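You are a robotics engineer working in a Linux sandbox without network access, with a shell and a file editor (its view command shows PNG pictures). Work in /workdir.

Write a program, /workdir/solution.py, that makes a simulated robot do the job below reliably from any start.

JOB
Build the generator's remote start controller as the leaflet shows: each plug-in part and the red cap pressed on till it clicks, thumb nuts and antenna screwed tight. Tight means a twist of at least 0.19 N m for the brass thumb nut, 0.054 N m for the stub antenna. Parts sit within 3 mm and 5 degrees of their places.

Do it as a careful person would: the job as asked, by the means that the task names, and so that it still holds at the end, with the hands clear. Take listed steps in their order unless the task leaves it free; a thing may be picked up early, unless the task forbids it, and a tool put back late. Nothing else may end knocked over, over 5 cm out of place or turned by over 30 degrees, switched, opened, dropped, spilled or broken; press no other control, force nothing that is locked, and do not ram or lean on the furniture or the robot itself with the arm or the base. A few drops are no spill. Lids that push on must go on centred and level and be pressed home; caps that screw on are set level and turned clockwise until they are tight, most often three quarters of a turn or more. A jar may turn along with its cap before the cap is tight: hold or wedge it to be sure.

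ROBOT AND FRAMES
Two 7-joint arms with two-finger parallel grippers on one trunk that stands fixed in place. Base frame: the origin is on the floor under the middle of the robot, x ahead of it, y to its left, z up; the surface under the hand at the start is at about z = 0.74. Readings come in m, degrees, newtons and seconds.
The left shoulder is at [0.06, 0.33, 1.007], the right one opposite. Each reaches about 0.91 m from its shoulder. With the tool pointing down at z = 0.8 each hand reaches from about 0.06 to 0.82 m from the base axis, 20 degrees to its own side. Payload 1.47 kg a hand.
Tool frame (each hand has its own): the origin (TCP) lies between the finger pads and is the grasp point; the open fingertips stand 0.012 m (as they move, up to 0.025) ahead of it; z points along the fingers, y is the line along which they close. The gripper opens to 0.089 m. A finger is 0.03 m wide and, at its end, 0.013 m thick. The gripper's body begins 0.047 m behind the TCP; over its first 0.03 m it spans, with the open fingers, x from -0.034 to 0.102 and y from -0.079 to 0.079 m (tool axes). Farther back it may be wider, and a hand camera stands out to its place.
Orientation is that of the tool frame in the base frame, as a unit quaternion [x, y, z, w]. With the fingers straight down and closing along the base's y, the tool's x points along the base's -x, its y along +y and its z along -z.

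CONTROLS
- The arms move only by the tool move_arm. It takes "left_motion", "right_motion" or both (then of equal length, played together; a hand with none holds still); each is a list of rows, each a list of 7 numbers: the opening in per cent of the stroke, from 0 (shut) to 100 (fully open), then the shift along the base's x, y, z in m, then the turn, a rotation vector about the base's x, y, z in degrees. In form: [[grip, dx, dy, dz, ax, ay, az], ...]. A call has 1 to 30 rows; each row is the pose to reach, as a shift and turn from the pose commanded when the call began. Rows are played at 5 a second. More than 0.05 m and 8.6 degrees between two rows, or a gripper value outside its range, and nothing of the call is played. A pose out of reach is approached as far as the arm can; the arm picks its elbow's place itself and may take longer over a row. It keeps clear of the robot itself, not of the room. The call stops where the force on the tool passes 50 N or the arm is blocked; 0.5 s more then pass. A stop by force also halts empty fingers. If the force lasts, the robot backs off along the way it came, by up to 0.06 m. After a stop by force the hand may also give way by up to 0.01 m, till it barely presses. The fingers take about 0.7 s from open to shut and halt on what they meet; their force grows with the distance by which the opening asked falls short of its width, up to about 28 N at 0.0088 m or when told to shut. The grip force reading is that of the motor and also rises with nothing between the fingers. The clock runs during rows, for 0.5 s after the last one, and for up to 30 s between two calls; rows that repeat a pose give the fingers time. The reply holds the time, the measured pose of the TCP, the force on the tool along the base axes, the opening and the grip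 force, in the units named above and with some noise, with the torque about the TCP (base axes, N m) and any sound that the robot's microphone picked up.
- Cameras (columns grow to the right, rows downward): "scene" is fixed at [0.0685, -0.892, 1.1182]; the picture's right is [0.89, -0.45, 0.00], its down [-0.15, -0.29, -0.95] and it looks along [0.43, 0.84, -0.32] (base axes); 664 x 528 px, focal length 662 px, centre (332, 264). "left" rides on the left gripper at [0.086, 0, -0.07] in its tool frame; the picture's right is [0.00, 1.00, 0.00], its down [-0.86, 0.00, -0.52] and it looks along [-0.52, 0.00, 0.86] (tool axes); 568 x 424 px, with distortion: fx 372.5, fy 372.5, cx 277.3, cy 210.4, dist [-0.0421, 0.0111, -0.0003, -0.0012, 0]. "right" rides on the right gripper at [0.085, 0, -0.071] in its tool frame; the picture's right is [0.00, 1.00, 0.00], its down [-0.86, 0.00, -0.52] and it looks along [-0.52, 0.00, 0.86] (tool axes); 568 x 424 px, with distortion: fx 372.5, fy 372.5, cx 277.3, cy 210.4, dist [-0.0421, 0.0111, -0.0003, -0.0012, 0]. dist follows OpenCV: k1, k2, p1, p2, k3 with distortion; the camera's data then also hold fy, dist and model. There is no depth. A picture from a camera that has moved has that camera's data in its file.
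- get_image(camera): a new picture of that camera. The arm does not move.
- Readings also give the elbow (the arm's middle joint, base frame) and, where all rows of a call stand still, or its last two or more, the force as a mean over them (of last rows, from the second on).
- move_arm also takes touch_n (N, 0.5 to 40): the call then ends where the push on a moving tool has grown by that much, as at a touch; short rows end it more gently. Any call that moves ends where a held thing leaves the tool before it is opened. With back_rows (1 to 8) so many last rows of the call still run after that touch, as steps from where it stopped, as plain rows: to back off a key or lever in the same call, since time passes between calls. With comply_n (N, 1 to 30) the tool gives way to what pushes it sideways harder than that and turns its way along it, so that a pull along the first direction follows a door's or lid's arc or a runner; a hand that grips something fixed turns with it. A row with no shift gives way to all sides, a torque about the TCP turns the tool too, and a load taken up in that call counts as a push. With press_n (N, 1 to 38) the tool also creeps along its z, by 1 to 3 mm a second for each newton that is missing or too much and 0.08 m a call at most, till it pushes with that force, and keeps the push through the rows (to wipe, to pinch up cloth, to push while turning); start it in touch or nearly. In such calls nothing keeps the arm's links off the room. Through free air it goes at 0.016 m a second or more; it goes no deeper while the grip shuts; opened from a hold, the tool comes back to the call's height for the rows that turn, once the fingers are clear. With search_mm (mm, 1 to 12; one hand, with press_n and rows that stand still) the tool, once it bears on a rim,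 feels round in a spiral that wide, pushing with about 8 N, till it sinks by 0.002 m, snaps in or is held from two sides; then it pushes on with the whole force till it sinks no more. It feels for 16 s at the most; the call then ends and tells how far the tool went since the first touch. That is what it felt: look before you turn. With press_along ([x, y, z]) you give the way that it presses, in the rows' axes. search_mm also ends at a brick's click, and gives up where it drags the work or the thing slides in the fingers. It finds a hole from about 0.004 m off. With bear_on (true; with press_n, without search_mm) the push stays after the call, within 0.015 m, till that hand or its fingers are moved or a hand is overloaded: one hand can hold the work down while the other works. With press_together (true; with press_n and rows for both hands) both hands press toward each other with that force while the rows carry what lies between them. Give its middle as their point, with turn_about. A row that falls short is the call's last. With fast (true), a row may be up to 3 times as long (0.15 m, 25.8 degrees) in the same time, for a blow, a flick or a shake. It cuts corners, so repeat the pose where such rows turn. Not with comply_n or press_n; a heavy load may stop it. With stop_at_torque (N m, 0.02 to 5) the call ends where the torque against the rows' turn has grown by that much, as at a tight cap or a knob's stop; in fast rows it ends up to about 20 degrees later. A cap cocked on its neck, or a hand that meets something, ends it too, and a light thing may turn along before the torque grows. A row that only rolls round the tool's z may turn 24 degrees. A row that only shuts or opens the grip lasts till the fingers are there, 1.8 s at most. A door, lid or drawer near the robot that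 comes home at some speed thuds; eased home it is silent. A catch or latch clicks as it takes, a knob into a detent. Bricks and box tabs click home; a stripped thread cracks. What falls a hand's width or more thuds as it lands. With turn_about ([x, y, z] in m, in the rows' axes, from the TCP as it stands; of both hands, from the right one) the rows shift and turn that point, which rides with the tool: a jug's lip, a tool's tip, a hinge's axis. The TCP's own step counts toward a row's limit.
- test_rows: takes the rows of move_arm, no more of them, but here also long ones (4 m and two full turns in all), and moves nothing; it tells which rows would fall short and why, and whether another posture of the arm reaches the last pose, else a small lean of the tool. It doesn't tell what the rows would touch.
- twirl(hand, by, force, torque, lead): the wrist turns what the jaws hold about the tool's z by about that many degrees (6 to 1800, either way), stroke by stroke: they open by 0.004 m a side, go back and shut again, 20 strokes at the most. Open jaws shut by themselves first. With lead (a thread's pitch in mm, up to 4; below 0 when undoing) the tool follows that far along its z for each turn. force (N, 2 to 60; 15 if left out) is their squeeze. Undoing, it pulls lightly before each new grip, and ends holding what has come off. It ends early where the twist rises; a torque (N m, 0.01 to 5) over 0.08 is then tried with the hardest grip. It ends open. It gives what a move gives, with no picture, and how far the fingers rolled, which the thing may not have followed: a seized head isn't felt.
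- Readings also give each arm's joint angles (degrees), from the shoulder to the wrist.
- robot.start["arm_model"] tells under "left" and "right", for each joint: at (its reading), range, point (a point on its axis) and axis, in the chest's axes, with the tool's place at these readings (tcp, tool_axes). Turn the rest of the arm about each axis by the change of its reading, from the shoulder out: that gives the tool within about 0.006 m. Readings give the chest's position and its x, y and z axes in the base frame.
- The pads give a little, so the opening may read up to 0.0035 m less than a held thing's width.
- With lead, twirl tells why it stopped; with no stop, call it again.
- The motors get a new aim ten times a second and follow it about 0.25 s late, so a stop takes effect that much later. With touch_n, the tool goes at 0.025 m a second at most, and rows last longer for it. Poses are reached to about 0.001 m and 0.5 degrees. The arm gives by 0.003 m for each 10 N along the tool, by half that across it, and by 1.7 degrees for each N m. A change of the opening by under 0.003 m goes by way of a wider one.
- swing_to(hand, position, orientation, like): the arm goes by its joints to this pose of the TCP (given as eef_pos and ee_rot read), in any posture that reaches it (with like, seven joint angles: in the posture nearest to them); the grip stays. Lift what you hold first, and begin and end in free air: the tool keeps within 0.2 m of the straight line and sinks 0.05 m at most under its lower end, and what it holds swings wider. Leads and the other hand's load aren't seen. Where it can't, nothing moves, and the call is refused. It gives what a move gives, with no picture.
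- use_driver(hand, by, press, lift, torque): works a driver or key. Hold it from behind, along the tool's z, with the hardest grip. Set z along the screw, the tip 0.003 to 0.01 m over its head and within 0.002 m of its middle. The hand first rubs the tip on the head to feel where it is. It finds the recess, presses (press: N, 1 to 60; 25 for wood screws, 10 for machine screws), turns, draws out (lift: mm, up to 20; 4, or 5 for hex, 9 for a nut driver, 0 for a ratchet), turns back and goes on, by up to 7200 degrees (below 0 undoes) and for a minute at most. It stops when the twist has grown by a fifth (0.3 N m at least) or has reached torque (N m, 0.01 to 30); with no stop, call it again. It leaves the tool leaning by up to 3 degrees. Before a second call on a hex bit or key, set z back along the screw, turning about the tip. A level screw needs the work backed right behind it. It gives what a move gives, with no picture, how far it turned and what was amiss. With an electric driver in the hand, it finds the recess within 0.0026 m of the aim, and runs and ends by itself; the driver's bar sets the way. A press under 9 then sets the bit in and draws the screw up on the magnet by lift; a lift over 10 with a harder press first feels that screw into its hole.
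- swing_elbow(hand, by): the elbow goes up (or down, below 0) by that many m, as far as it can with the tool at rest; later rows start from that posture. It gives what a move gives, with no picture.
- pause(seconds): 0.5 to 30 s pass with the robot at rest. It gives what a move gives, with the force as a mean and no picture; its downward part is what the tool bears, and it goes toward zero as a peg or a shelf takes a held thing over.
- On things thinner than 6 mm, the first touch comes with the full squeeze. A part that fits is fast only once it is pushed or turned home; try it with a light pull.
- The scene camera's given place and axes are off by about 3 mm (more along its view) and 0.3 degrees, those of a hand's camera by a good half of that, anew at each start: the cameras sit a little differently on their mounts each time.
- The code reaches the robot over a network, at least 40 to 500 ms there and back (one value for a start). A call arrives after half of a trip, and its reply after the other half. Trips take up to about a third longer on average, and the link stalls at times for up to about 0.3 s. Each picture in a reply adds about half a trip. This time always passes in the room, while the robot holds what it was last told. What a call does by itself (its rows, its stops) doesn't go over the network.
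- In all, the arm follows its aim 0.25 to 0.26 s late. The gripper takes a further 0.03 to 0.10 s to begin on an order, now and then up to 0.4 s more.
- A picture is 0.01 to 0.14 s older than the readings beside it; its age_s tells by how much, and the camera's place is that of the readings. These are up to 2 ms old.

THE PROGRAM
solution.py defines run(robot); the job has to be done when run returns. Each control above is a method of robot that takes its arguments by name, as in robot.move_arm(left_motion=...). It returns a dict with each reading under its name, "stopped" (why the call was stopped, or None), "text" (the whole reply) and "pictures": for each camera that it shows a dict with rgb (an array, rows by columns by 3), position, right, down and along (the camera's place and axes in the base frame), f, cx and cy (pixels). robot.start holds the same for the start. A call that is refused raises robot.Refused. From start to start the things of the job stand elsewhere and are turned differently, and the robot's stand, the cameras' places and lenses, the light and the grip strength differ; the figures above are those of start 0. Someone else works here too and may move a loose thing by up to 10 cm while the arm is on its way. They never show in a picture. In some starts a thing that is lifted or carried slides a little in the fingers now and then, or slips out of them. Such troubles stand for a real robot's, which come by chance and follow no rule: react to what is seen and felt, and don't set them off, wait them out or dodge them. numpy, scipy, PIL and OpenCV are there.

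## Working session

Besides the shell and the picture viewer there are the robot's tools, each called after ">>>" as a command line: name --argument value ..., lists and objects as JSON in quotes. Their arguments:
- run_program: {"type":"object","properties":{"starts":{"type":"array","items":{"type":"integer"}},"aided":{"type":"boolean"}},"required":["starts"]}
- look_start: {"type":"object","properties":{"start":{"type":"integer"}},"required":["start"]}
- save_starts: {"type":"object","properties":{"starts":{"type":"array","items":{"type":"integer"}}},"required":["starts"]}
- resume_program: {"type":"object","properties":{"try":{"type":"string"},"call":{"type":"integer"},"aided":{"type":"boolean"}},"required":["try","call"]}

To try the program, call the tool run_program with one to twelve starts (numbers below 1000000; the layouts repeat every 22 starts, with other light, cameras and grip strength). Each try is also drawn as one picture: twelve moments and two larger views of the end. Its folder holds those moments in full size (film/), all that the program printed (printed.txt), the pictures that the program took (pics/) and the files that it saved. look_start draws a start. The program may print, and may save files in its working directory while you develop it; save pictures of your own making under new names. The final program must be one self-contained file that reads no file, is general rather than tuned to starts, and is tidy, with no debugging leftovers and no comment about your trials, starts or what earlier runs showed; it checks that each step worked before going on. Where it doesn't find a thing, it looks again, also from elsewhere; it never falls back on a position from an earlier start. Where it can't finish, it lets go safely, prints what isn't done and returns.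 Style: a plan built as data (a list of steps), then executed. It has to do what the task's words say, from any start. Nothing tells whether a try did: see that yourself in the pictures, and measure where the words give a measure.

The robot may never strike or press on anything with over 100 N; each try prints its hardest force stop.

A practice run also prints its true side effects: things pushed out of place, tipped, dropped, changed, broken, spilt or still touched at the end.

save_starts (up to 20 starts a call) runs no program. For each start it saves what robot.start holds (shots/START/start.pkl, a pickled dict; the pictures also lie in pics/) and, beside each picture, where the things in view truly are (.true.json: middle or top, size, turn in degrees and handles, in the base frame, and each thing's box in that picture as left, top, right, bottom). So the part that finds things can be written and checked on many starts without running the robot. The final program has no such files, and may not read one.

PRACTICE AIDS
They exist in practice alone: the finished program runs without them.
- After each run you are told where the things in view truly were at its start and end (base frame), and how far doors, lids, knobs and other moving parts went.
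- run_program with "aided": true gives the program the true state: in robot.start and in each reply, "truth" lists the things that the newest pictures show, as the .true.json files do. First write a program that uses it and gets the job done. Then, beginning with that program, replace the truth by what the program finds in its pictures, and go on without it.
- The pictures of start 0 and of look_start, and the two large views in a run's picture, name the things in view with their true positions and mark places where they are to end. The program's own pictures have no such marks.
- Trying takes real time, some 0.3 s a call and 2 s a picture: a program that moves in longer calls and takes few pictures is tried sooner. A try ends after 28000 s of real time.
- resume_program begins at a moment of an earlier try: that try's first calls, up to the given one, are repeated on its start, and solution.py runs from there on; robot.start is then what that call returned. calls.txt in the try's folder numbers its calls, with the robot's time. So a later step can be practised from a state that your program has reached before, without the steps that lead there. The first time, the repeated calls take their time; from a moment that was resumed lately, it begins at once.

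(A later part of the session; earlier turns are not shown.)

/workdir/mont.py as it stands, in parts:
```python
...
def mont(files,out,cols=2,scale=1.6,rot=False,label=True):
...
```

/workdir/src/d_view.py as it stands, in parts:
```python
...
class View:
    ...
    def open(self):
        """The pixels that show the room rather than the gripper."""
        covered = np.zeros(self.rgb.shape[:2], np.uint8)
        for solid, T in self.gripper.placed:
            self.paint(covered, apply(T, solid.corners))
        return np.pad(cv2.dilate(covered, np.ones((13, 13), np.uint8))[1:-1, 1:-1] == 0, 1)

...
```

>>> run_program --starts '[186,187,188,189,190,191,192,193,194]' --aided false

```text
start 186: the program ran to its end; ended at 2723 s after 1046 calls; force stops 0; side effects: none; picture: runs/033_start186/film.png
truly, at the start (base frame, m): circuit board middle [0.458, 0.347, 0.755], turned -93.0 degrees; clear cover middle [0.719, 0.025, 0.785], turned -96.0 degrees; cube relay middle [0.694, -0.259, 0.76], turned 33.0 degrees; cube relay middle [0.673, -0.322, 0.76], turned -162.0 degrees; cube relay middle [0.616, -0.159, 0.751], turned -91.0 degrees; cube relay middle [0.538, -0.492, 0.76], turned 72.0 degrees; yellow blade fuse middle [0.397, -0.199, 0.744], turned -84.0 degrees; green blade fuse middle [0.675, -0.488, 0.744], turned 137.0 degrees; red blade fuse middle [0.378, -0.262, 0.744], turned -175.0 degrees; blue blade fuse middle [0.567, -0.181, 0.753], turned 89.0 degrees; green terminal block middle [0.43, -0.489, 0.753], turned -138.0 degrees; orange terminal block middle [0.732, -0.217, 0.753], turned -174.0 degrees; blue wireless module middle [0.642, -0.254, 0.755], turned -159.0 degrees; red timer module middle [0.379,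 -0.123, 0.75], turned -87.0 degrees; stub antenna middle [0.685, 0.418, 0.8], turned -91.0 degrees; red mushroom cap middle [0.497, 0.056, 0.772], turned -47.0 degrees
truly, at the end (base frame, m): circuit board middle [0.496, 0.0, 0.783], turned -90.0 degrees; clear cover middle [0.495, -0.001, 0.803], turned -90.0 degrees; cube relay middle [0.541, 0.065, 0.798], turned -90.0 degrees; cube relay middle [0.541, 0.021, 0.798], turned 90.0 degrees; cube relay middle [0.541, -0.067, 0.798], turned 90.0 degrees; cube relay middle [0.542, -0.023, 0.798], turned 90.0 degrees; yellow blade fuse middle [0.496, 0.058, 0.79], turned 90.0 degrees; green blade fuse middle [0.496, 0.033, 0.79], turned 90.0 degrees; red blade fuse middle [0.496, -0.033, 0.79], turned 90.0 degrees; blue blade fuse middle [0.495, -0.058, 0.791], turned 90.0 degrees; green terminal block middle [0.448, 0.066, 0.79], turned -90.0 degrees; orange terminal block middle [0.448, 0.024, 0.79], turned -90.0 degrees; blue wireless module middle [0.448, -0.021, 0.788], turned -90.0 degrees; red timer module middle [0.447, -0.066, 0.788], turned -90.0 degrees; stub antenna middle [0.545, -0.081, 0.874], turned 100.0 degrees; red mushroom cap middle [0.45, 0.074, 0.845], turned -4.0 degrees

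start 187: the program ran to its end; ended at 3254 s after 1188 calls; force stops 1, the hardest at 54 N; side effects: none; picture: runs/033_start187/film.png
truly, at the start (base frame, m): circuit board middle [0.49, 0.305, 0.755], turned -83.0 degrees; clear cover middle [0.764, -0.003, 0.785], turned -93.0 degrees; cube relay middle [0.636, -0.247, 0.773], turned -180.0 degrees; cube relay middle [0.756, -0.244, 0.76], turned 70.0 degrees; cube relay middle [0.737, -0.304, 0.76], turned -46.0 degrees; cube relay middle [0.48, -0.128, 0.772], turned -102.0 degrees; yellow blade fuse middle [0.424, -0.205, 0.744], turned 108.0 degrees; green blade fuse middle [0.563, -0.186, 0.749], turned 91.0 degrees; red blade fuse middle [0.771, -0.423, 0.744], turned -176.0 degrees; blue blade fuse middle [0.457, -0.468, 0.744], turned -89.0 degrees; green terminal block middle [0.432, -0.485, 0.753], turned -128.0 degrees; orange terminal block middle [0.577, -0.149, 0.765], turned 23.0 degrees; blue wireless module middle [0.429, -0.046, 0.755], turned 2.0 degrees; red timer module middle [0.597, -0.45, 0.754], turned 95.0 degrees; stub antenna middle [0.723, 0.383, 0.8], turned -77.0 degrees; red mushroom cap middle [0.767, 0.24, 0.77], turned -115.0 degrees
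truly, at the end (base frame, m): circuit board middle [0.546, 0.001, 0.783], turned -90.0 degrees; clear cover middle [0.545, 0.0, 0.803], turned -90.0 degrees; cube relay middle [0.591, 0.067, 0.798], turned -90.0 degrees; cube relay middle [0.591, 0.023, 0.798], turned 90.0 degrees; cube relay middle [0.591, -0.065, 0.798], turned -90.0 degrees; cube relay middle [0.592, -0.02, 0.798], turned 90.0 degrees; yellow blade fuse middle [0.546, 0.059, 0.791], turned -90.0 degrees; green blade fuse middle [0.546, 0.034, 0.791], turned 90.0 degrees; red blade fuse middle [0.546, -0.032, 0.79], turned 90.0 degrees; blue blade fuse middle [0.546, -0.057, 0.79], turned -90.0 degrees; green terminal block middle [0.498, 0.067, 0.79], turned -90.0 degrees; orange terminal block middle [0.498, 0.025, 0.79], turned -90.0 degrees; blue wireless module middle [0.498, -0.019, 0.789], turned -90.0 degrees; red timer module middle [0.498, -0.065, 0.788], turned -90.0 degrees; stub antenna middle [0.595, -0.079, 0.874], turned -51.0 degrees; red mushroom cap middle [0.5, 0.075, 0.845], turned -174.0 degrees
brass thumb nut: the brass thumb nut is not where it was
yellow blade fuse: the left arm was stopped on its way
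brass thumb nut: the brass thumb nut is not where it was
brass thumb nut: the brass thumb nut is not where it was

start 188: the program ran to its end; ended at 2921 s after 1059 calls; force stops 0; side effects: none; picture: runs/033_start188/film.png
truly, at the start (base frame, m): circuit board middle [0.419, 0.301, 0.755], turned 109.0 degrees; clear cover middle [0.682, -0.081, 0.785], turned -90.0 degrees; cube relay middle [0.497, -0.298, 0.76], turned -179.0 degrees; cube relay middle [0.585, -0.427, 0.76], turned -5.0 degrees; cube relay middle [0.388, -0.23, 0.772], turned -2.0 degrees; cube relay middle [0.542, -0.602, 0.751], turned 167.0 degrees; yellow blade fuse middle [0.732, -0.425, 0.744], turned -126.0 degrees; green blade fuse middle [0.301, -0.407, 0.744], turned -10.0 degrees; red blade fuse middle [0.704, -0.318, 0.744], turned -73.0 degrees; blue blade fuse middle [0.329, -0.25, 0.75], turned 0.0 degrees; green terminal block middle [0.321, -0.047, 0.753], turned 23.0 degrees; orange terminal block middle [0.651, -0.38, 0.753], turned -102.0 degrees; blue wireless module middle [0.516, -0.557, 0.75], turned 90.0 degrees; red timer module middle [0.429, -0.564, 0.75], turned 177.0 degrees; stub antenna middle [0.625, 0.275, 0.8], turned -90.0 degrees; red mushroom cap middle [0.516, -0.173, 0.77], turned -157.0 degrees
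truly, at the end (base frame, m): circuit board middle [0.445, -0.101, 0.783], turned -90.0 degrees; clear cover middle [0.444, -0.1, 0.803], turned -90.0 degrees; cube relay middle [0.492, -0.034, 0.797], turned 90.0 degrees; cube relay middle [0.491, -0.122, 0.798], turned -90.0 degrees; cube relay middle [0.491, -0.079, 0.798], turned -90.0 degrees; cube relay middle [0.491, -0.167, 0.798], turned 90.0 degrees; yellow blade fuse middle [0.446, -0.043, 0.79], turned -90.0 degrees; green blade fuse middle [0.445, -0.068, 0.791], turned 90.0 degrees; red blade fuse middle [0.446, -0.134, 0.791], turned 90.0 degrees; blue blade fuse middle [0.446, -0.159, 0.79], turned 90.0 degrees; green terminal block middle [0.397, -0.035, 0.79], turned -90.0 degrees; orange terminal block middle [0.397, -0.077, 0.79], turned -90.0 degrees; blue wireless module middle [0.397, -0.121, 0.789], turned -90.0 degrees; red timer module middle [0.397, -0.166, 0.788], turned -90.0 degrees; stub antenna middle [0.495, -0.18, 0.874], turned -116.0 degrees; red mushroom cap middle [0.399, -0.025, 0.845], turned 43.0 degrees
brass thumb nut: the brass thumb nut is not where it was

start 189: the program ran to its end; ended at 2775 s after 1057 calls; force stops 0; side effects: none; picture: runs/033_start189/film.png
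truly, at the start (base frame, m): circuit board middle [0.454, 0.236, 0.755], turned -80.0 degrees; clear cover middle [0.73, -0.098, 0.785], turned -87.0 degrees; cube relay middle [0.668, -0.464, 0.76], turned 29.0 degrees; cube relay middle [0.498, -0.581, 0.76], turned -32.0 degrees; cube relay middle [0.444, -0.238, 0.772], turned 15.0 degrees; cube relay middle [0.749, -0.314, 0.76], turned 121.0 degrees; yellow blade fuse middle [0.517, -0.287, 0.749], turned 89.0 degrees; green blade fuse middle [0.794, -0.349, 0.744], turned -88.0 degrees; red blade fuse middle [0.561, -0.576, 0.744], turned -2.0 degrees; blue blade fuse middle [0.378, -0.448, 0.744], turned 85.0 degrees; green terminal block middle [0.397, -0.565, 0.753], turned 155.0 degrees; orange terminal block middle [0.712, -0.401, 0.753], turned -38.0 degrees; blue wireless module middle [0.659, -0.566, 0.75], turned -170.0 degrees; red timer module middle [0.384, -0.29, 0.75], turned -110.0 degrees; stub antenna middle [0.69, 0.294, 0.8], turned -93.0 degrees; red mushroom cap middle [0.594, 0.059, 0.764], turned -90.0 degrees
truly, at the end (base frame, m): circuit board middle [0.495, -0.099, 0.783], turned -91.0 degrees; clear cover middle [0.495, -0.099, 0.803], turned -90.0 degrees; cube relay middle [0.541, -0.121, 0.798], turned -91.0 degrees; cube relay middle [0.541, -0.165, 0.798], turned -91.0 degrees; cube relay middle [0.541, -0.034, 0.798], turned -90.0 degrees; cube relay middle [0.541, -0.078, 0.798], turned -91.0 degrees; yellow blade fuse middle [0.496, -0.041, 0.79], turned 89.0 degrees; green blade fuse middle [0.496, -0.066, 0.79], turned 89.0 degrees; red blade fuse middle [0.495, -0.132, 0.79], turned 89.0 degrees; blue blade fuse middle [0.494, -0.157, 0.79], turned 89.0 degrees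; green terminal block middle [0.448, -0.033, 0.79], turned -91.0 degrees; orange terminal block middle [0.447, -0.075, 0.79], turned -91.0 degrees; blue wireless module middle [0.447, -0.119, 0.788], turned -91.0 degrees; red timer module middle [0.446, -0.164, 0.788], turned -90.0 degrees; stub antenna middle [0.545, -0.179, 0.874], turned 35.0 degrees; red mushroom cap middle [0.45, -0.023, 0.845], turned 29.0 degrees
brass thumb nut: the brass thumb nut is not where it was

start 190: the program ran to its end; ended at 3493 s after 1169 calls; force stops 0; side effects: none; picture: runs/033_start190/film.png
truly, at the start (base frame, m): circuit board middle [0.512, 0.32, 0.755], turned -93.0 degrees; clear cover middle [0.767, -0.06, 0.785], turned -87.0 degrees; cube relay middle [0.634, -0.551, 0.751], turned -100.0 degrees; cube relay middle [0.709, -0.302, 0.751], turned -77.0 degrees; cube relay middle [0.552, -0.552, 0.76], turned -103.0 degrees; cube relay middle [0.548, -0.246, 0.751], turned -85.0 degrees; yellow blade fuse middle [0.425, -0.221, 0.744], turned -82.0 degrees; green blade fuse middle [0.492, -0.55, 0.744], turned -152.0 degrees; red blade fuse middle [0.624, -0.242, 0.744], turned -12.0 degrees; blue blade fuse middle [0.428, -0.366, 0.744], turned 97.0 degrees; green terminal block middle [0.805, -0.265, 0.753], turned -111.0 degrees; orange terminal block middle [0.687, -0.262, 0.753], turned 154.0 degrees; blue wireless module middle [0.765, -0.322, 0.75], turned 106.0 degrees; red timer module middle [0.725, -0.376, 0.75], turned -52.0 degrees; stub antenna middle [0.764, 0.339, 0.8], turned -97.0 degrees; red mushroom cap middle [0.519, -0.007, 0.77], turned -113.0 degrees
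truly, at the end (base frame, m): circuit board middle [0.545, -0.05, 0.783], turned -90.0 degrees; clear cover middle [0.545, -0.051, 0.803], turned -90.0 degrees; cube relay middle [0.591, -0.072, 0.798], turned 90.0 degrees; cube relay middle [0.59, -0.116, 0.798], turned -90.0 degrees; cube relay middle [0.591, 0.015, 0.798], turned -90.0 degrees; cube relay middle [0.591, -0.028, 0.798], turned 90.0 degrees; yellow blade fuse middle [0.546, 0.008, 0.79], turned 90.0 degrees; green blade fuse middle [0.545, -0.017, 0.79], turned 90.0 degrees; red blade fuse middle [0.545, -0.083, 0.79], turned 90.0 degrees; blue blade fuse middle [0.545, -0.108, 0.79], turned 90.0 degrees; green terminal block middle [0.497, 0.016, 0.79], turned -90.0 degrees; orange terminal block middle [0.497, -0.026, 0.79], turned -90.0 degrees; blue wireless module middle [0.497, -0.07, 0.789], turned -90.0 degrees; red timer module middle [0.496, -0.115, 0.789], turned -91.0 degrees; stub antenna middle [0.595, -0.131, 0.874], turned -15.0 degrees; red mushroom cap middle [0.501, 0.025, 0.845], turned 39.0 degrees
circuit board: the red mushroom cap is not where it was

start 191: the program ran to its end; ended at 3253 s after 1176 calls; force stops 0; side effects: none; picture: runs/033_start191/film.png
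truly, at the start (base frame, m): circuit board middle [0.521, 0.29, 0.755], turned -79.0 degrees; clear cover middle [0.772, -0.086, 0.785], turned -91.0 degrees; cube relay middle [0.688, -0.465, 0.76], turned -138.0 degrees; cube relay middle [0.593, -0.513, 0.76], turned 156.0 degrees; cube relay middle [0.717, -0.29, 0.751], turned -61.0 degrees; cube relay middle [0.426, -0.338, 0.76], turned 101.0 degrees; yellow blade fuse middle [0.781, -0.387, 0.744], turned -97.0 degrees; green blade fuse middle [0.77, -0.302, 0.744], turned -111.0 degrees; red blade fuse middle [0.7, -0.404, 0.744], turned 48.0 degrees; blue blade fuse middle [0.421, -0.152, 0.744], turned 48.0 degrees; green terminal block middle [0.529, -0.244, 0.753], turned 49.0 degrees; orange terminal block middle [0.657, -0.547, 0.753], turned 5.0 degrees; blue wireless module middle [0.428, -0.226, 0.75], turned -60.0 degrees; red timer module middle [0.459, -0.507, 0.75], turned 68.0 degrees; stub antenna middle [0.786, 0.302, 0.8], turned -72.0 degrees; red mushroom cap middle [0.777, 0.385, 0.752], turned -28.0 degrees
truly, at the end (base frame, m): circuit board middle [0.545, -0.05, 0.783], turned -90.0 degrees; clear cover middle [0.545, -0.049, 0.803], turned -90.0 degrees; cube relay middle [0.591, -0.028, 0.798], turned 90.0 degrees; cube relay middle [0.591, -0.072, 0.798], turned 90.0 degrees; cube relay middle [0.591, -0.116, 0.799], turned 90.0 degrees; cube relay middle [0.591, 0.016, 0.798], turned -90.0 degrees; yellow blade fuse middle [0.546, 0.008, 0.791], turned 90.0 degrees; green blade fuse middle [0.546, -0.017, 0.79], turned 90.0 degrees; red blade fuse middle [0.545, -0.083, 0.79], turned 90.0 degrees; blue blade fuse middle [0.546, -0.108, 0.79], turned 90.0 degrees; green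 terminal block middle [0.498, 0.016, 0.79], turned -90.0 degrees; orange terminal block middle [0.497, -0.026, 0.79], turned -90.0 degrees; blue wireless module middle [0.497, -0.071, 0.788], turned -90.0 degrees; red timer module middle [0.497, -0.116, 0.788], turned -90.0 degrees; stub antenna middle [0.595, -0.129, 0.874], turned 99.0 degrees; red mushroom cap middle [0.499, 0.026, 0.845], turned 58.0 degrees
clear cover: the clear cover is not in its place

start 192: the program ran to its end; ended at 2901 s after 1103 calls; force stops 0; side effects: none; picture: runs/033_start192/film.png
truly, at the start (base frame, m): circuit board middle [0.485, 0.441, 0.755], turned 95.0 degrees; clear cover middle [0.722, 0.039, 0.785], turned -93.0 degrees; cube relay middle [0.369, -0.294, 0.76], turned 33.0 degrees; cube relay middle [0.399, -0.439, 0.751], turned 156.0 degrees; cube relay middle [0.645, -0.181, 0.76], turned 118.0 degrees; cube relay middle [0.735, -0.224, 0.76], turned -154.0 degrees; yellow blade fuse middle [0.64, -0.347, 0.744], turned -63.0 degrees; green blade fuse middle [0.372, 0.018, 0.744], turned -41.0 degrees; red blade fuse middle [0.384, -0.226, 0.744], turned 0.0 degrees; blue blade fuse middle [0.762, -0.296, 0.744], turned -135.0 degrees; green terminal block middle [0.491, -0.146, 0.747], turned -173.0 degrees; orange terminal block middle [0.505, -0.448, 0.753], turned -40.0 degrees; blue wireless module middle [0.703, -0.326, 0.75], turned 170.0 degrees; red timer module middle [0.399, -0.152, 0.751], turned -167.0 degrees; stub antenna middle [0.694, 0.465, 0.8], turned -68.0 degrees; red mushroom cap middle [0.646, 0.499, 0.77], turned 132.0 degrees
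truly, at the end (base frame, m): circuit board middle [0.495, 0.051, 0.783], turned -90.0 degrees; clear cover middle [0.495, 0.05, 0.803], turned -90.0 degrees; cube relay middle [0.541, 0.028, 0.798], turned -90.0 degrees; cube relay middle [0.54, -0.016, 0.798], turned 90.0 degrees; cube relay middle [0.542, 0.117, 0.798], turned 90.0 degrees; cube relay middle [0.541, 0.072, 0.798], turned -90.0 degrees; yellow blade fuse middle [0.496, 0.109, 0.79], turned 90.0 degrees; green blade fuse middle [0.495, 0.084, 0.79], turned 90.0 degrees; red blade fuse middle [0.495, 0.018, 0.79], turned -90.0 degrees; blue blade fuse middle [0.495, -0.007, 0.791], turned 90.0 degrees; green terminal block middle [0.448, 0.117, 0.79], turned -90.0 degrees; orange terminal block middle [0.448, 0.075, 0.79], turned -90.0 degrees; blue wireless module middle [0.447, 0.03, 0.789], turned -90.0 degrees; red timer module middle [0.447, -0.015, 0.789], turned -90.0 degrees; stub antenna middle [0.546, -0.03, 0.874], turned 167.0 degrees; red mushroom cap middle [0.45, 0.125, 0.845], turned -25.0 degrees
blue blade fuse: the blue blade fuse is not on its seat

start 193: the program ran to its end; ended at 3077 s after 1120 calls; force stops 1, the hardest at 50 N; side effects: none; picture: runs/033_start193/film.png
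truly, at the start (base frame, m): circuit board middle [0.312, 0.278, 0.755], turned -170.0 degrees; clear cover middle [0.565, 0.0, 0.785], turned -90.0 degrees; cube relay middle [0.31, -0.502, 0.76], turned 14.0 degrees; cube relay middle [0.342, -0.203, 0.76], turned -89.0 degrees; cube relay middle [0.587, -0.187, 0.76], turned 99.0 degrees; cube relay middle [0.242, -0.481, 0.76], turned 105.0 degrees; yellow blade fuse middle [0.225, -0.318, 0.744], turned 83.0 degrees; green blade fuse middle [0.416, -0.484, 0.744], turned -116.0 degrees; red blade fuse middle [0.573, -0.413, 0.744], turned 115.0 degrees; blue blade fuse middle [0.518, -0.286, 0.744], turned 39.0 degrees; green terminal block middle [0.504, -0.44, 0.753], turned 76.0 degrees; orange terminal block middle [0.224, -0.206, 0.753], turned 18.0 degrees; blue wireless module middle [0.584, -0.278, 0.75], turned 61.0 degrees; red timer module middle [0.273, -0.161, 0.762], turned 111.0 degrees; stub antenna middle [0.532, 0.369, 0.8], turned -89.0 degrees; red mushroom cap middle [0.498, 0.154, 0.752], turned 117.0 degrees
truly, at the end (base frame, m): circuit board middle [0.346, -0.001, 0.783], turned -90.0 degrees; clear cover middle [0.346, 0.001, 0.803], turned -90.0 degrees; cube relay middle [0.391, -0.066, 0.798], turned -90.0 degrees; cube relay middle [0.392, 0.065, 0.798], turned 90.0 degrees; cube relay middle [0.392, 0.021, 0.799], turned 90.0 degrees; cube relay middle [0.392, -0.023, 0.798], turned 90.0 degrees; yellow blade fuse middle [0.346, 0.057, 0.79], turned 90.0 degrees; green blade fuse middle [0.346, 0.032, 0.79], turned 90.0 degrees; red blade fuse middle [0.346, -0.034, 0.791], turned 90.0 degrees; blue blade fuse middle [0.346, -0.059, 0.79], turned 90.0 degrees; orange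 terminal block middle [0.298, 0.023, 0.79], turned -90.0 degrees; blue wireless module middle [0.298, -0.022, 0.788], turned -90.0 degrees; red timer module middle [0.298, -0.067, 0.788], turned -90.0 degrees; stub antenna middle [0.396, -0.079, 0.874], turned -123.0 degrees; red mushroom cap middle [0.3, 0.076, 0.845], turned -128.0 degrees; brass thumb nut middle [0.345, 0.087, 0.778], turned 142.0 degrees
circuit board: the brass thumb nut is not where it was
brass thumb nut: the brass thumb nut is not where it was
brass thumb nut: the brass thumb nut has left the fingers
brass thumb nut: the brass thumb nut is not where it was
red mushroom cap: the red mushroom cap is not where it was
red mushroom cap: the red mushroom cap is not where it was
stub antenna: the left arm cannot be taken out of the way

start 194: the program ran to its end; ended at 2979 s after 1116 calls; force stops 0; side effects: none; picture: runs/033_start194/film.png
truly, at the start (base frame, m): circuit board middle [0.511, 0.297, 0.755], turned -92.0 degrees; clear cover middle [0.773, -0.048, 0.785], turned -93.0 degrees; cube relay middle [0.674, -0.537, 0.76], turned -167.0 degrees; cube relay middle [0.627, -0.193, 0.772], turned -49.0 degrees; cube relay middle [0.707, -0.39, 0.76], turned 131.0 degrees; cube relay middle [0.56, -0.245, 0.758], turned 90.0 degrees; yellow blade fuse middle [0.766, -0.268, 0.744], turned 97.0 degrees; green blade fuse middle [0.58, -0.555, 0.744], turned 22.0 degrees; red blade fuse middle [0.833, -0.408, 0.744], turned 165.0 degrees; blue blade fuse middle [0.836, -0.318, 0.744], turned -155.0 degrees; green terminal block middle [0.673, -0.248, 0.753], turned -84.0 degrees; orange terminal block middle [0.515, -0.198, 0.765], turned 5.0 degrees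; blue wireless module middle [0.737, -0.304, 0.75], turned 169.0 degrees; red timer module middle [0.52, -0.534, 0.75], turned 146.0 degrees; stub antenna middle [0.703, 0.366, 0.8], turned -91.0 degrees; red mushroom cap middle [0.478, -0.007, 0.77], turned -44.0 degrees
truly, at the end (base frame, m): circuit board middle [0.546, -0.049, 0.783], turned -90.0 degrees; clear cover middle [0.544, -0.05, 0.803], turned -90.0 degrees; cube relay middle [0.591, -0.115, 0.798], turned 90.0 degrees; cube relay middle [0.592, 0.017, 0.798], turned -90.0 degrees; cube relay middle [0.592, -0.028, 0.798], turned 90.0 degrees; cube relay middle [0.591, -0.071, 0.798], turned 90.0 degrees; green blade fuse middle [0.546, -0.016, 0.79], turned 90.0 degrees; red blade fuse middle [0.546, -0.082, 0.79], turned 90.0 degrees; blue blade fuse middle [0.546, -0.107, 0.79], turned 90.0 degrees; blue wireless module middle [0.498, -0.07, 0.788], turned -90.0 degrees; red timer module middle [0.497, -0.115, 0.788], turned -90.0 degrees; stub antenna middle [0.594, -0.13, 0.874], turned 110.0 degrees; brass thumb nut middle [0.545, -0.137, 0.778], turned -49.0 degrees; brass thumb nut middle [0.545, 0.097, 0.769], turned -45.0 degrees; brass thumb nut middle [0.545, -0.197, 0.769], turned 62.0 degrees; relay holder middle [0.56, -0.375, 0.75], turned -90.0 degrees
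cube relay: the cube relay is not where it was
```

```bash
cd /workdir; ls runs/033_start194 | head -20; ls runs/033_start194/pics | wc -l; head -5 runs/033_start194/calls.txt | cut -c1-300; tail -4 runs/033_start194/calls.txt | cut -c1-300; for d in runs/033_*; do echo $d $(grep -c -i 'snap' $d/calls.txt) $(grep -c -i 'thud' $d/calls.txt) $(grep -c -i 'crack' $d/calls.txt); done; cat runs/033_start194/printed.txt | cut -c1-300; df -h /workdir | tail -1
```

```text
calls.txt
film
film.png
pics
printed.txt
solution.py
318
1 6.4 s swing_to
2 9.0 s swing_to
3 9.9 s move_arm
4 10.1 s get_image
5 21.4 s swing_to
1113 2973.8 s twirl
1114 2974.8 s move_arm
1115 2976.1 s move_arm
1116 2978.7 s swing_to
runs/033_start186 0 0 0
runs/033_start187 0 0 0
runs/033_start188 0 0 0
runs/033_start189 0 0 0
runs/033_start190 0 0 0
runs/033_start191 0 0 0
runs/033_start192 0 0 0
runs/033_start193 0 0 0
runs/033_start194 0 0 0
cube relay: the cube relay is not where it was
/dev/vda        252G  7.9G   74G  10% /
```

View /workdir/runs/033_start194/film.png

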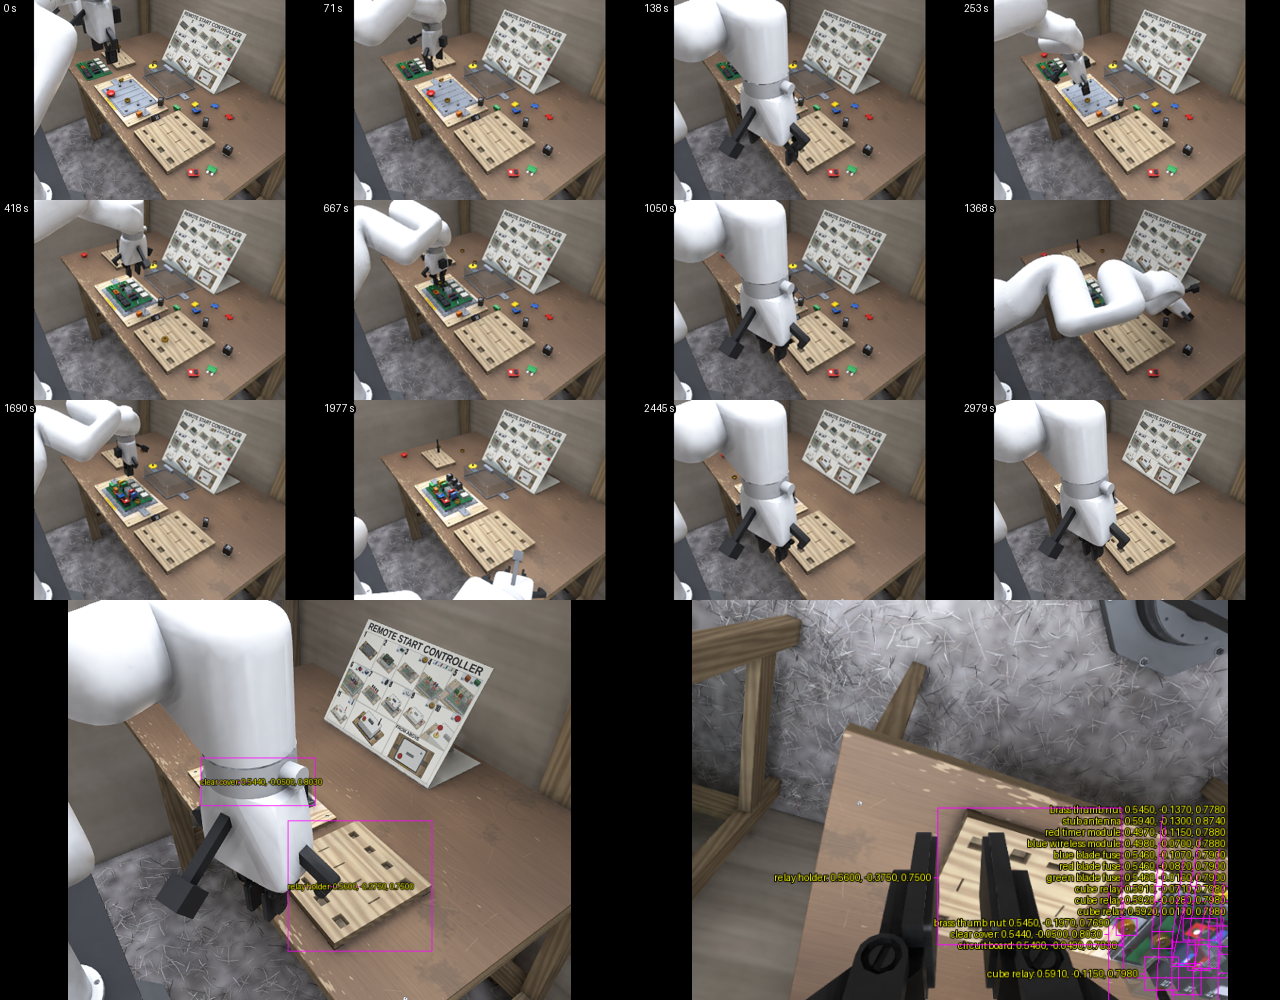

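```bash
cd /workdir; ls runs/033_start193/pics | tail -8; ls runs/033_start193/film; cat runs/033_start193/pics/$(ls runs/033_start193/pics | grep json | tail -1) | cut -c1-600; echo; cat mont.py; tail -62 runs/033_start193/calls.txt | tr '\n' ';'
```

```text
954_right.json
954_right.png
957_right.json
957_right.png
961_right.json
961_right.png
971_right.json
971_right.png
00_0s.png
01_76s.png
02_145s.png
03_282s.png
04_456s.png
05_740s.png
06_1034s.png
07_1352s.png
08_1664s.png
09_2055s.png
10_2537s.png
11_3077s.png
{"position": [0.3452, -0.0623, 0.8873], "right": [0.9999, 0.0116, 0.0006], "down": [0.0096, -0.852, 0.5234], "along": [0.0065, -0.5234, -0.8521], "f": 372.5, "cx": 277.3, "cy": 210.4, "fy": 372.5, "dist": [-0.0421, 0.0111, -0.0003, -0.0012, 0], "model": "radial", "age_s": 0.027}

import cv2, numpy as np, sys
def mont(files,out,cols=2,scale=1.6,rot=False,label=True):
    ims=[]
    for f in files:
        im=cv2.imread(f) if isinstance(f,str) else f
        if rot: im=im[::-1,::-1].copy()
        im=cv2.resize(im,None,fx=scale,fy=scale,interpolation=cv2.INTER_CUBIC if scale>1 else cv2.INTER_AREA)
        if label and isinstance(f,str): cv2.putText(im,f.split('/')[-1],(5,15),0,0.5,(0,255,255),1)
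        ims.append(im)
    h=max(i.shape[0] for i in ims); w=max(i.shape[1] for i in ims)
    ims=[np.pad(i,((0,h-i.shape[0]),(0,w-i.shape[1]),(0,0))) for i in ims]
    while len(ims)%cols: ims.append(np.zeros_like(ims[0]))
    cv2.imwrite(out,np.vstack([np.hstack(ims[i:i+cols]) for i in range(0,len(ims),cols)]))
if __name__=='__main__':
    mont(sys.argv[5:],sys.argv[1],int(sys.argv[2]),float(sys.argv[3]),int(sys.argv[4]))
1059 2874.2 s move_arm;1060 2875.2 s move_arm;1061 2876.5 s move_arm;1062 2884.3 s move_arm;1063 2885.2 s swing_to;1064 2886.4 s move_arm;1065 2887.8 s move_arm;1066 2892.0 s swing_to;1067 2894.0 s swing_to;1068 2894.9 s move_arm;1069 2895.2 s get_image;1070 2901.2 s swing_to;1071 2902.2 s move_arm;1072 2902.4 s get_image;1073 2908.9 s move_arm;1074 2911.6 s swing_to;1075 2912.5 s move_arm;1076 2912.8 s get_image;1077 2915.5 s move_arm;1078 2916.4 s move_arm;1079 2918.0 s move_arm;1080 2919.3 s move_arm;1081 2921.3 s move_arm;1082 2926.6 s move_arm;1083 2927.5 s move_arm;1084 2928.6 s move_arm;1085 2928.9 s get_image;1086 2930.7 s move_arm;1087 2931.7 s move_arm;1088 2932.6 s move_arm;1089 2934.5 s move_arm;1090 2973.2 s twirl;1091 2974.4 s move_arm;1092 2975.7 s move_arm;1093 2976.9 s move_arm;1094 2979.0 s move_arm;1095 2981.6 s swing_to;1096 2982.5 s move_arm;1097 2982.7 s get_image;1098 2988.8 s swing_to;1099 2989.8 s move_arm;1100 2990.1 s get_image;1101 2992.3 s move_arm;1102 2994.9 s swing_to;1103 2995.8 s move_arm;1104 2998.2 s move_arm;1105 2999.3 s move_arm;1106 3000.4 s move_arm;1107 3003.0 s move_arm;1108 3028.0 s twirl;1109 3029.0 s move_arm;1110 3032.7 s move_arm;1111 3043.5 s twirl;1112 3044.4 s move_arm;1113 3045.4 s move_arm;1114 3057.4 s twirl;1115 3058.4 s move_arm;1116 3059.7 s move_arm;1117 3070.8 s twirl;1118 3071.7 s move_arm;1119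 3073.1 s move_arm;1120 3076.5 s swing_to;
```

```bash
cd /workdir; cat > pp.py <<'EOF'
"""pp.py RUN FROM TO : list pictures with camera place; ends.py"""
import sys,glob,json,os,numpy as np
d=glob.glob(f'/workdir/runs/{sys.argv[1]}*')[0]; a,b=int(sys.argv[2]),int(sys.argv[3])
fs=sorted(glob.glob(d+'/pics/*.json'),key=lambda f:int(os.path.basename(f).split('_')[0]))
for f in fs:
    n=int(os.path.basename(f).split('_')[0])
    if a<=n<=b:
        j=json.load(open(f)); print(os.path.basename(f)[:-5],j['position'],j['along'])
EOF
python3 pp.py 033_start193 1000 1200; python3 - <<'EOF'
import glob,os,sys
sys.path.insert(0,'/workdir')
from mont import mont
fs=[]
for d in sorted(glob.glob('/workdir/runs/033_*')):
    p=sorted(glob.glob(d+'/pics/*.png'),key=lambda f:int(os.path.basename(f).split('_')[0]))
    print(d[-3:],len(p),[os.path.basename(x)[:-4] for x in p[-6:]])
    fs.append(p[-1])
mont(fs,'/workdir/v/a.jpg',3,0.9,True)
EOF
```

```text
1028_left [0.3118, 0.177, 1.0335] [0.1162, -0.6056, -0.7872]
1031_left [0.5219, 0.0341, 1.0333] [-0.6038, -0.1175, -0.7884]
1034_left [0.4277, 0.2459, 0.9019] [0.3768, -0.4841, -0.7897]
1037_left [0.4074, 0.0826, 0.9018] [0.4804, 0.3816, -0.7897]
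1042_right [0.5174, 0.1237, 0.9195] [-0.2655, 0.4039, -0.8754]
1054_left [0.3967, 0.0775, 1.0274] [0.3761, 0.0029, -0.9266]
1057_left [0.4742, 0.1863, 1.0276] [0.1246, -0.3529, -0.9274]
1060_left [0.4383, 0.2252, 0.9011] [0.3636, -0.4976, -0.7875]
1063_left [0.411, 0.0635, 0.9015] [0.4989, 0.3604, -0.7882]
1067_right [0.523, 0.1, 0.9196] [-0.2412, 0.4202, -0.8748]
1078_right [0.4215, -0.074, 1.0272] [0.3718, 0.0004, -0.9283]
1081_right [0.4973, -0.1824, 1.0272] [0.1271, 0.3517, -0.9275]
1084_right [0.4233, -0.0683, 0.909] [0.4998, 0.3592, -0.7881]
1087_right [0.4496, 0.0929, 0.9089] [0.3582, -0.4973, -0.7902]
1090_right [0.5957, 0.0235, 0.8933] [-0.5042, -0.155, -0.8495]
1101_right [0.5237, -0.415, 0.8433] [0.4065, 0.6994, -0.5879]
1107_right [0.478, -0.2637, 0.9069] [0.5399, -0.298, -0.7872]
1110_right [0.5239, -0.4219, 0.9073] [0.2937, 0.5378, -0.7903]
1113_right [0.5956, -0.4225, 0.8869] [-0.1941, 0.4838, -0.8534]
1122_right [0.2571, 0.1459, 0.9594] [0.2681, -0.4455, -0.8542]
1134_left [0.4182, 0.4236, 0.9622] [0.557, -0.2626, -0.7879]
1137_left [0.478, 0.2551, 0.9625] [0.2597, 0.5555, -0.7899]
1141_left [0.6093, 0.33, 0.9463] [-0.4692, 0.2177, -0.8558]
1150_left [0.4387, -0.1518, 0.9817] [-0.2608, 0.4388, -0.8599]
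1163_left [0.2722, -0.0995, 1.0372] [0.6071, 0.1024, -0.788]
1166_left [0.3763, 0.0452, 1.0369] [0.1018, -0.6086, -0.7869]
186 142 ['1041_left', '1050_left', '1061_left', '1064_left', '1068_left', '1078_left']
187 184 ['1188_left', '1197_left', '1207_left', '1210_left', '1214_left', '1222_left']
188 144 ['1064_left', '1067_left', '1077_left', '1080_left', '1084_left', '1093_left']
189 151 ['1059_left', '1066_left', '1073_left', '1076_left', '1081_right', '1092_right']
190 165 ['1170_left', '1179_left', '1186_left', '1189_left', '1194_right', '1206_right']
191 167 ['1181_left', '1188_left', '1195_left', '1198_left', '1204_right', '1214_right']
192 154 ['1105_left', '1115_left', '1125_left', '1128_left', '1132_left', '1142_left']
193 155 ['1134_left', '1137_left', '1141_left', '1150_left', '1163_left', '1166_left']
194 159 ['1113_left', '1122_left', '1130_left', '1133_left', '1138_right', '1149_right']
```

View /workdir/v/a.jpg

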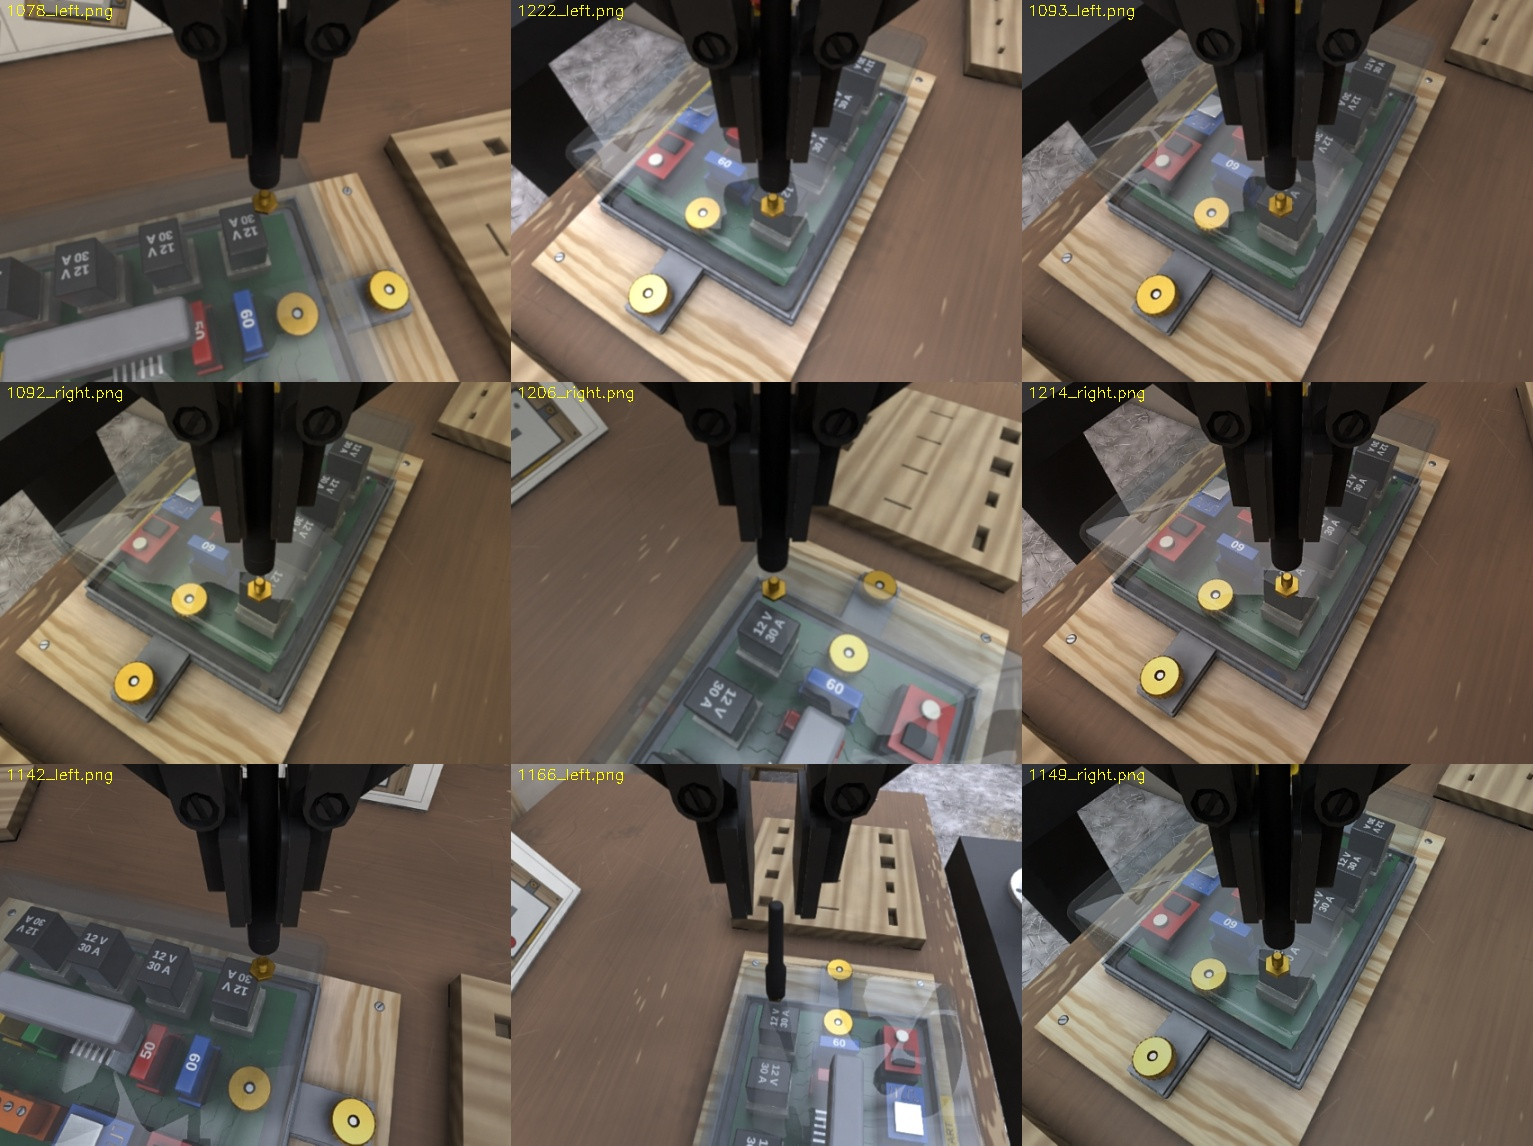

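```bash
cd /workdir; cat > pp.py <<'EOF'
"""pp.py RUN FROM TO : calls, with the camera's place for pictures"""
import sys,glob,json,os,numpy as np
d=glob.glob(f'/workdir/runs/{sys.argv[1]}*')[0]; a,b=int(sys.argv[2]),int(sys.argv[3])
fs=[f for f in sorted(glob.glob(d+'/pics/*.json'),key=lambda f:int(os.path.basename(f).split('_')[0])) if int(os.path.basename(f).split('_')[0])>0]
calls=[l.split() for l in open(d+'/calls.txt')]; k=0; t0=0; out=''
for c in calls:
    n=int(c[0]); t=float(c[1]); s=f"{c[3][0]}{t-t0:.1f} "; t0=t
    if c[3]=='get_image':
        f=fs[k]; k+=1; j=json.load(open(f)); p=np.array(j['position']); al=np.array(j['along']); q=p+al*(p[2]-0.76)/-al[2]
        s=f"| {n} t{t:.0f} {os.path.basename(f)[:-5]} at {p.round(2).tolist()} sees {q[:2].round(2).tolist()}\n"
    if a<=n<=b: out+=s
print(out)
EOF
python3 pp.py 033_start187 230 480
```

```text
| 230 t551 266_left at [0.52, 0.01, 0.9] sees [0.54, 0.09]
m1.8 m1.0 m2.0 m1.2 m1.3 m1.1 s1.5 m1.2 m1.7 m1.2 m1.2 m1.2 t5.6 m1.4 m11.8 m0.9 m11.3 m1.0 m11.5 m1.0 m11.3 m1.2 m11.2 m0.9 m8.1 m1.0 m8.4 m0.9 m10.8 m0.9 m9.4 m1.0 m11.9 m0.9 m10.9 m1.0 m11.4 m0.9 m11.8 m0.9 m9.7 m1.0 m11.4 m0.9 m10.7 m1.0 m9.1 m1.1 m1.0 t12.2 m1.2 m1.3 t11.9 m1.2 m1.0 t12.2 m1.1 m1.4 t13.3 m1.2 m1.4 s4.3 s5.6 m1.0 | 295 t844 338_right at [0.45, -0.43, 0.89] sees [0.51, -0.51]
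s6.2 m0.9 | 298 t851 341_right at [0.43, -0.59, 0.89] sees [0.51, -0.52]
m6.9 s3.4 | 301 t862 344_right at [0.61, -0.53, 0.88] sees [0.54, -0.52]
m1.5 m1.0 m0.9 m1.6 m1.1 m2.0 m4.9 m1.2 | 310 t876 353_right at [0.57, -0.17, 0.9] sees [0.55, -0.09]
m1.9 m0.9 m1.0 m2.2 m1.1 m1.4 m1.0 s1.5 m1.1 m1.0 m1.5 m1.2 m1.1 m1.2 t5.9 m1.4 m11.2 m0.9 m10.8 m1.0 m11.7 m1.0 m12.0 m0.9 m10.4 m0.9 m9.8 m0.9 m10.6 m0.9 m11.2 m1.0 m11.2 m1.0 m10.9 m1.0 m9.4 m1.0 m12.1 m0.9 m11.0 m1.0 m11.5 m1.0 m11.1 m1.0 m11.6 m1.0 m5.1 m1.2 m1.1 t12.0 m1.2 m1.1 t14.1 m1.2 m1.3 t5.7 m1.1 m1.4 s3.3 s3.3 m1.7 | 374 t1148 422_left at [0.47, 0.15, 0.99] sees [0.55, -0.01]
s6.1 m0.9 | 377 t1156 425_left at [0.4, -0.07, 0.99] sees [0.56, 0.01]
s7.4 s2.4 m0.9 | 381 t1167 429_right at [0.31, -0.24, 0.89] sees [0.41, -0.21]
s6.0 m1.0 | 384 t1174 433_right at [0.39, -0.09, 0.89] sees [0.42, -0.19]
m6.6 s4.6 s2.7 m1.4 s2.9 s2.3 m1.0 | 392 t1196 441_right at [0.31, -0.24, 0.89] sees [0.41, -0.21]
s6.1 m0.9 | 395 t1203 444_right at [0.39, -0.09, 0.89] sees [0.42, -0.19]
s8.4 s3.8 | 398 t1215 447_left at [0.42, -0.2, 0.92] sees [0.43, -0.23]
m1.6 m0.9 m1.4 m1.1 m2.0 m3.8 m3.5 m1.2 | 407 t1231 456_left at [0.55, 0.19, 0.83] sees [0.55, -0.08]
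m1.8 m0.9 m1.0 m1.7 m17.6 s1.0 m1.1 m1.4 s3.0 s5.6 m1.0 | 419 t1267 469_right at [0.45, -0.16, 0.9] sees [0.55, -0.18]
s6.1 m1.0 | 422 t1275 472_right at [0.53, -0.3, 0.9] sees [0.56, -0.19]
m13.1 s2.5 s4.8 | 426 t1295 476_left at [0.56, -0.19, 0.93] sees [0.56, -0.23]
m1.5 m1.6 m1.3 m2.0 m1.2 m3.9 m1.0 m1.2 | 435 t1309 486_left at [0.55, -0.08, 0.88] sees [0.55, 0.05]
m1.7 m1.0 m0.9 m1.6 m15.6 s1.0 m1.1 m1.4 s4.1 s6.2 m1.0 | 447 t1345 498_right at [0.65, -0.41, 0.89] sees [0.76, -0.42]
s3.4 m0.9 | 450 t1350 501_right at [0.82, -0.37, 0.92] sees [0.78, -0.42]
m14.1 s3.0 | 453 t1367 504_right at [0.74, -0.42, 0.92] sees [0.8, -0.42]
m1.5 m1.0 m1.0 m1.3 m1.4 m2.0 m5.1 m1.2 | 462 t1382 514_right at [0.55, -0.17, 0.85] sees [0.55, 0.03]
m2.0 m0.9 m1.0 m1.4 m17.4 s1.0 m1.8 s0.9 m1.5 m1.4 s5.5 m1.0 | 475 t1418 527_right at [0.38, -0.38, 0.89] sees [0.45, -0.46]
s3.2 m0.9 | 478 t1422 530_right at [0.55, -0.39, 0.89] sees [0.47, -0.46]
m25.1 s1.8 
```

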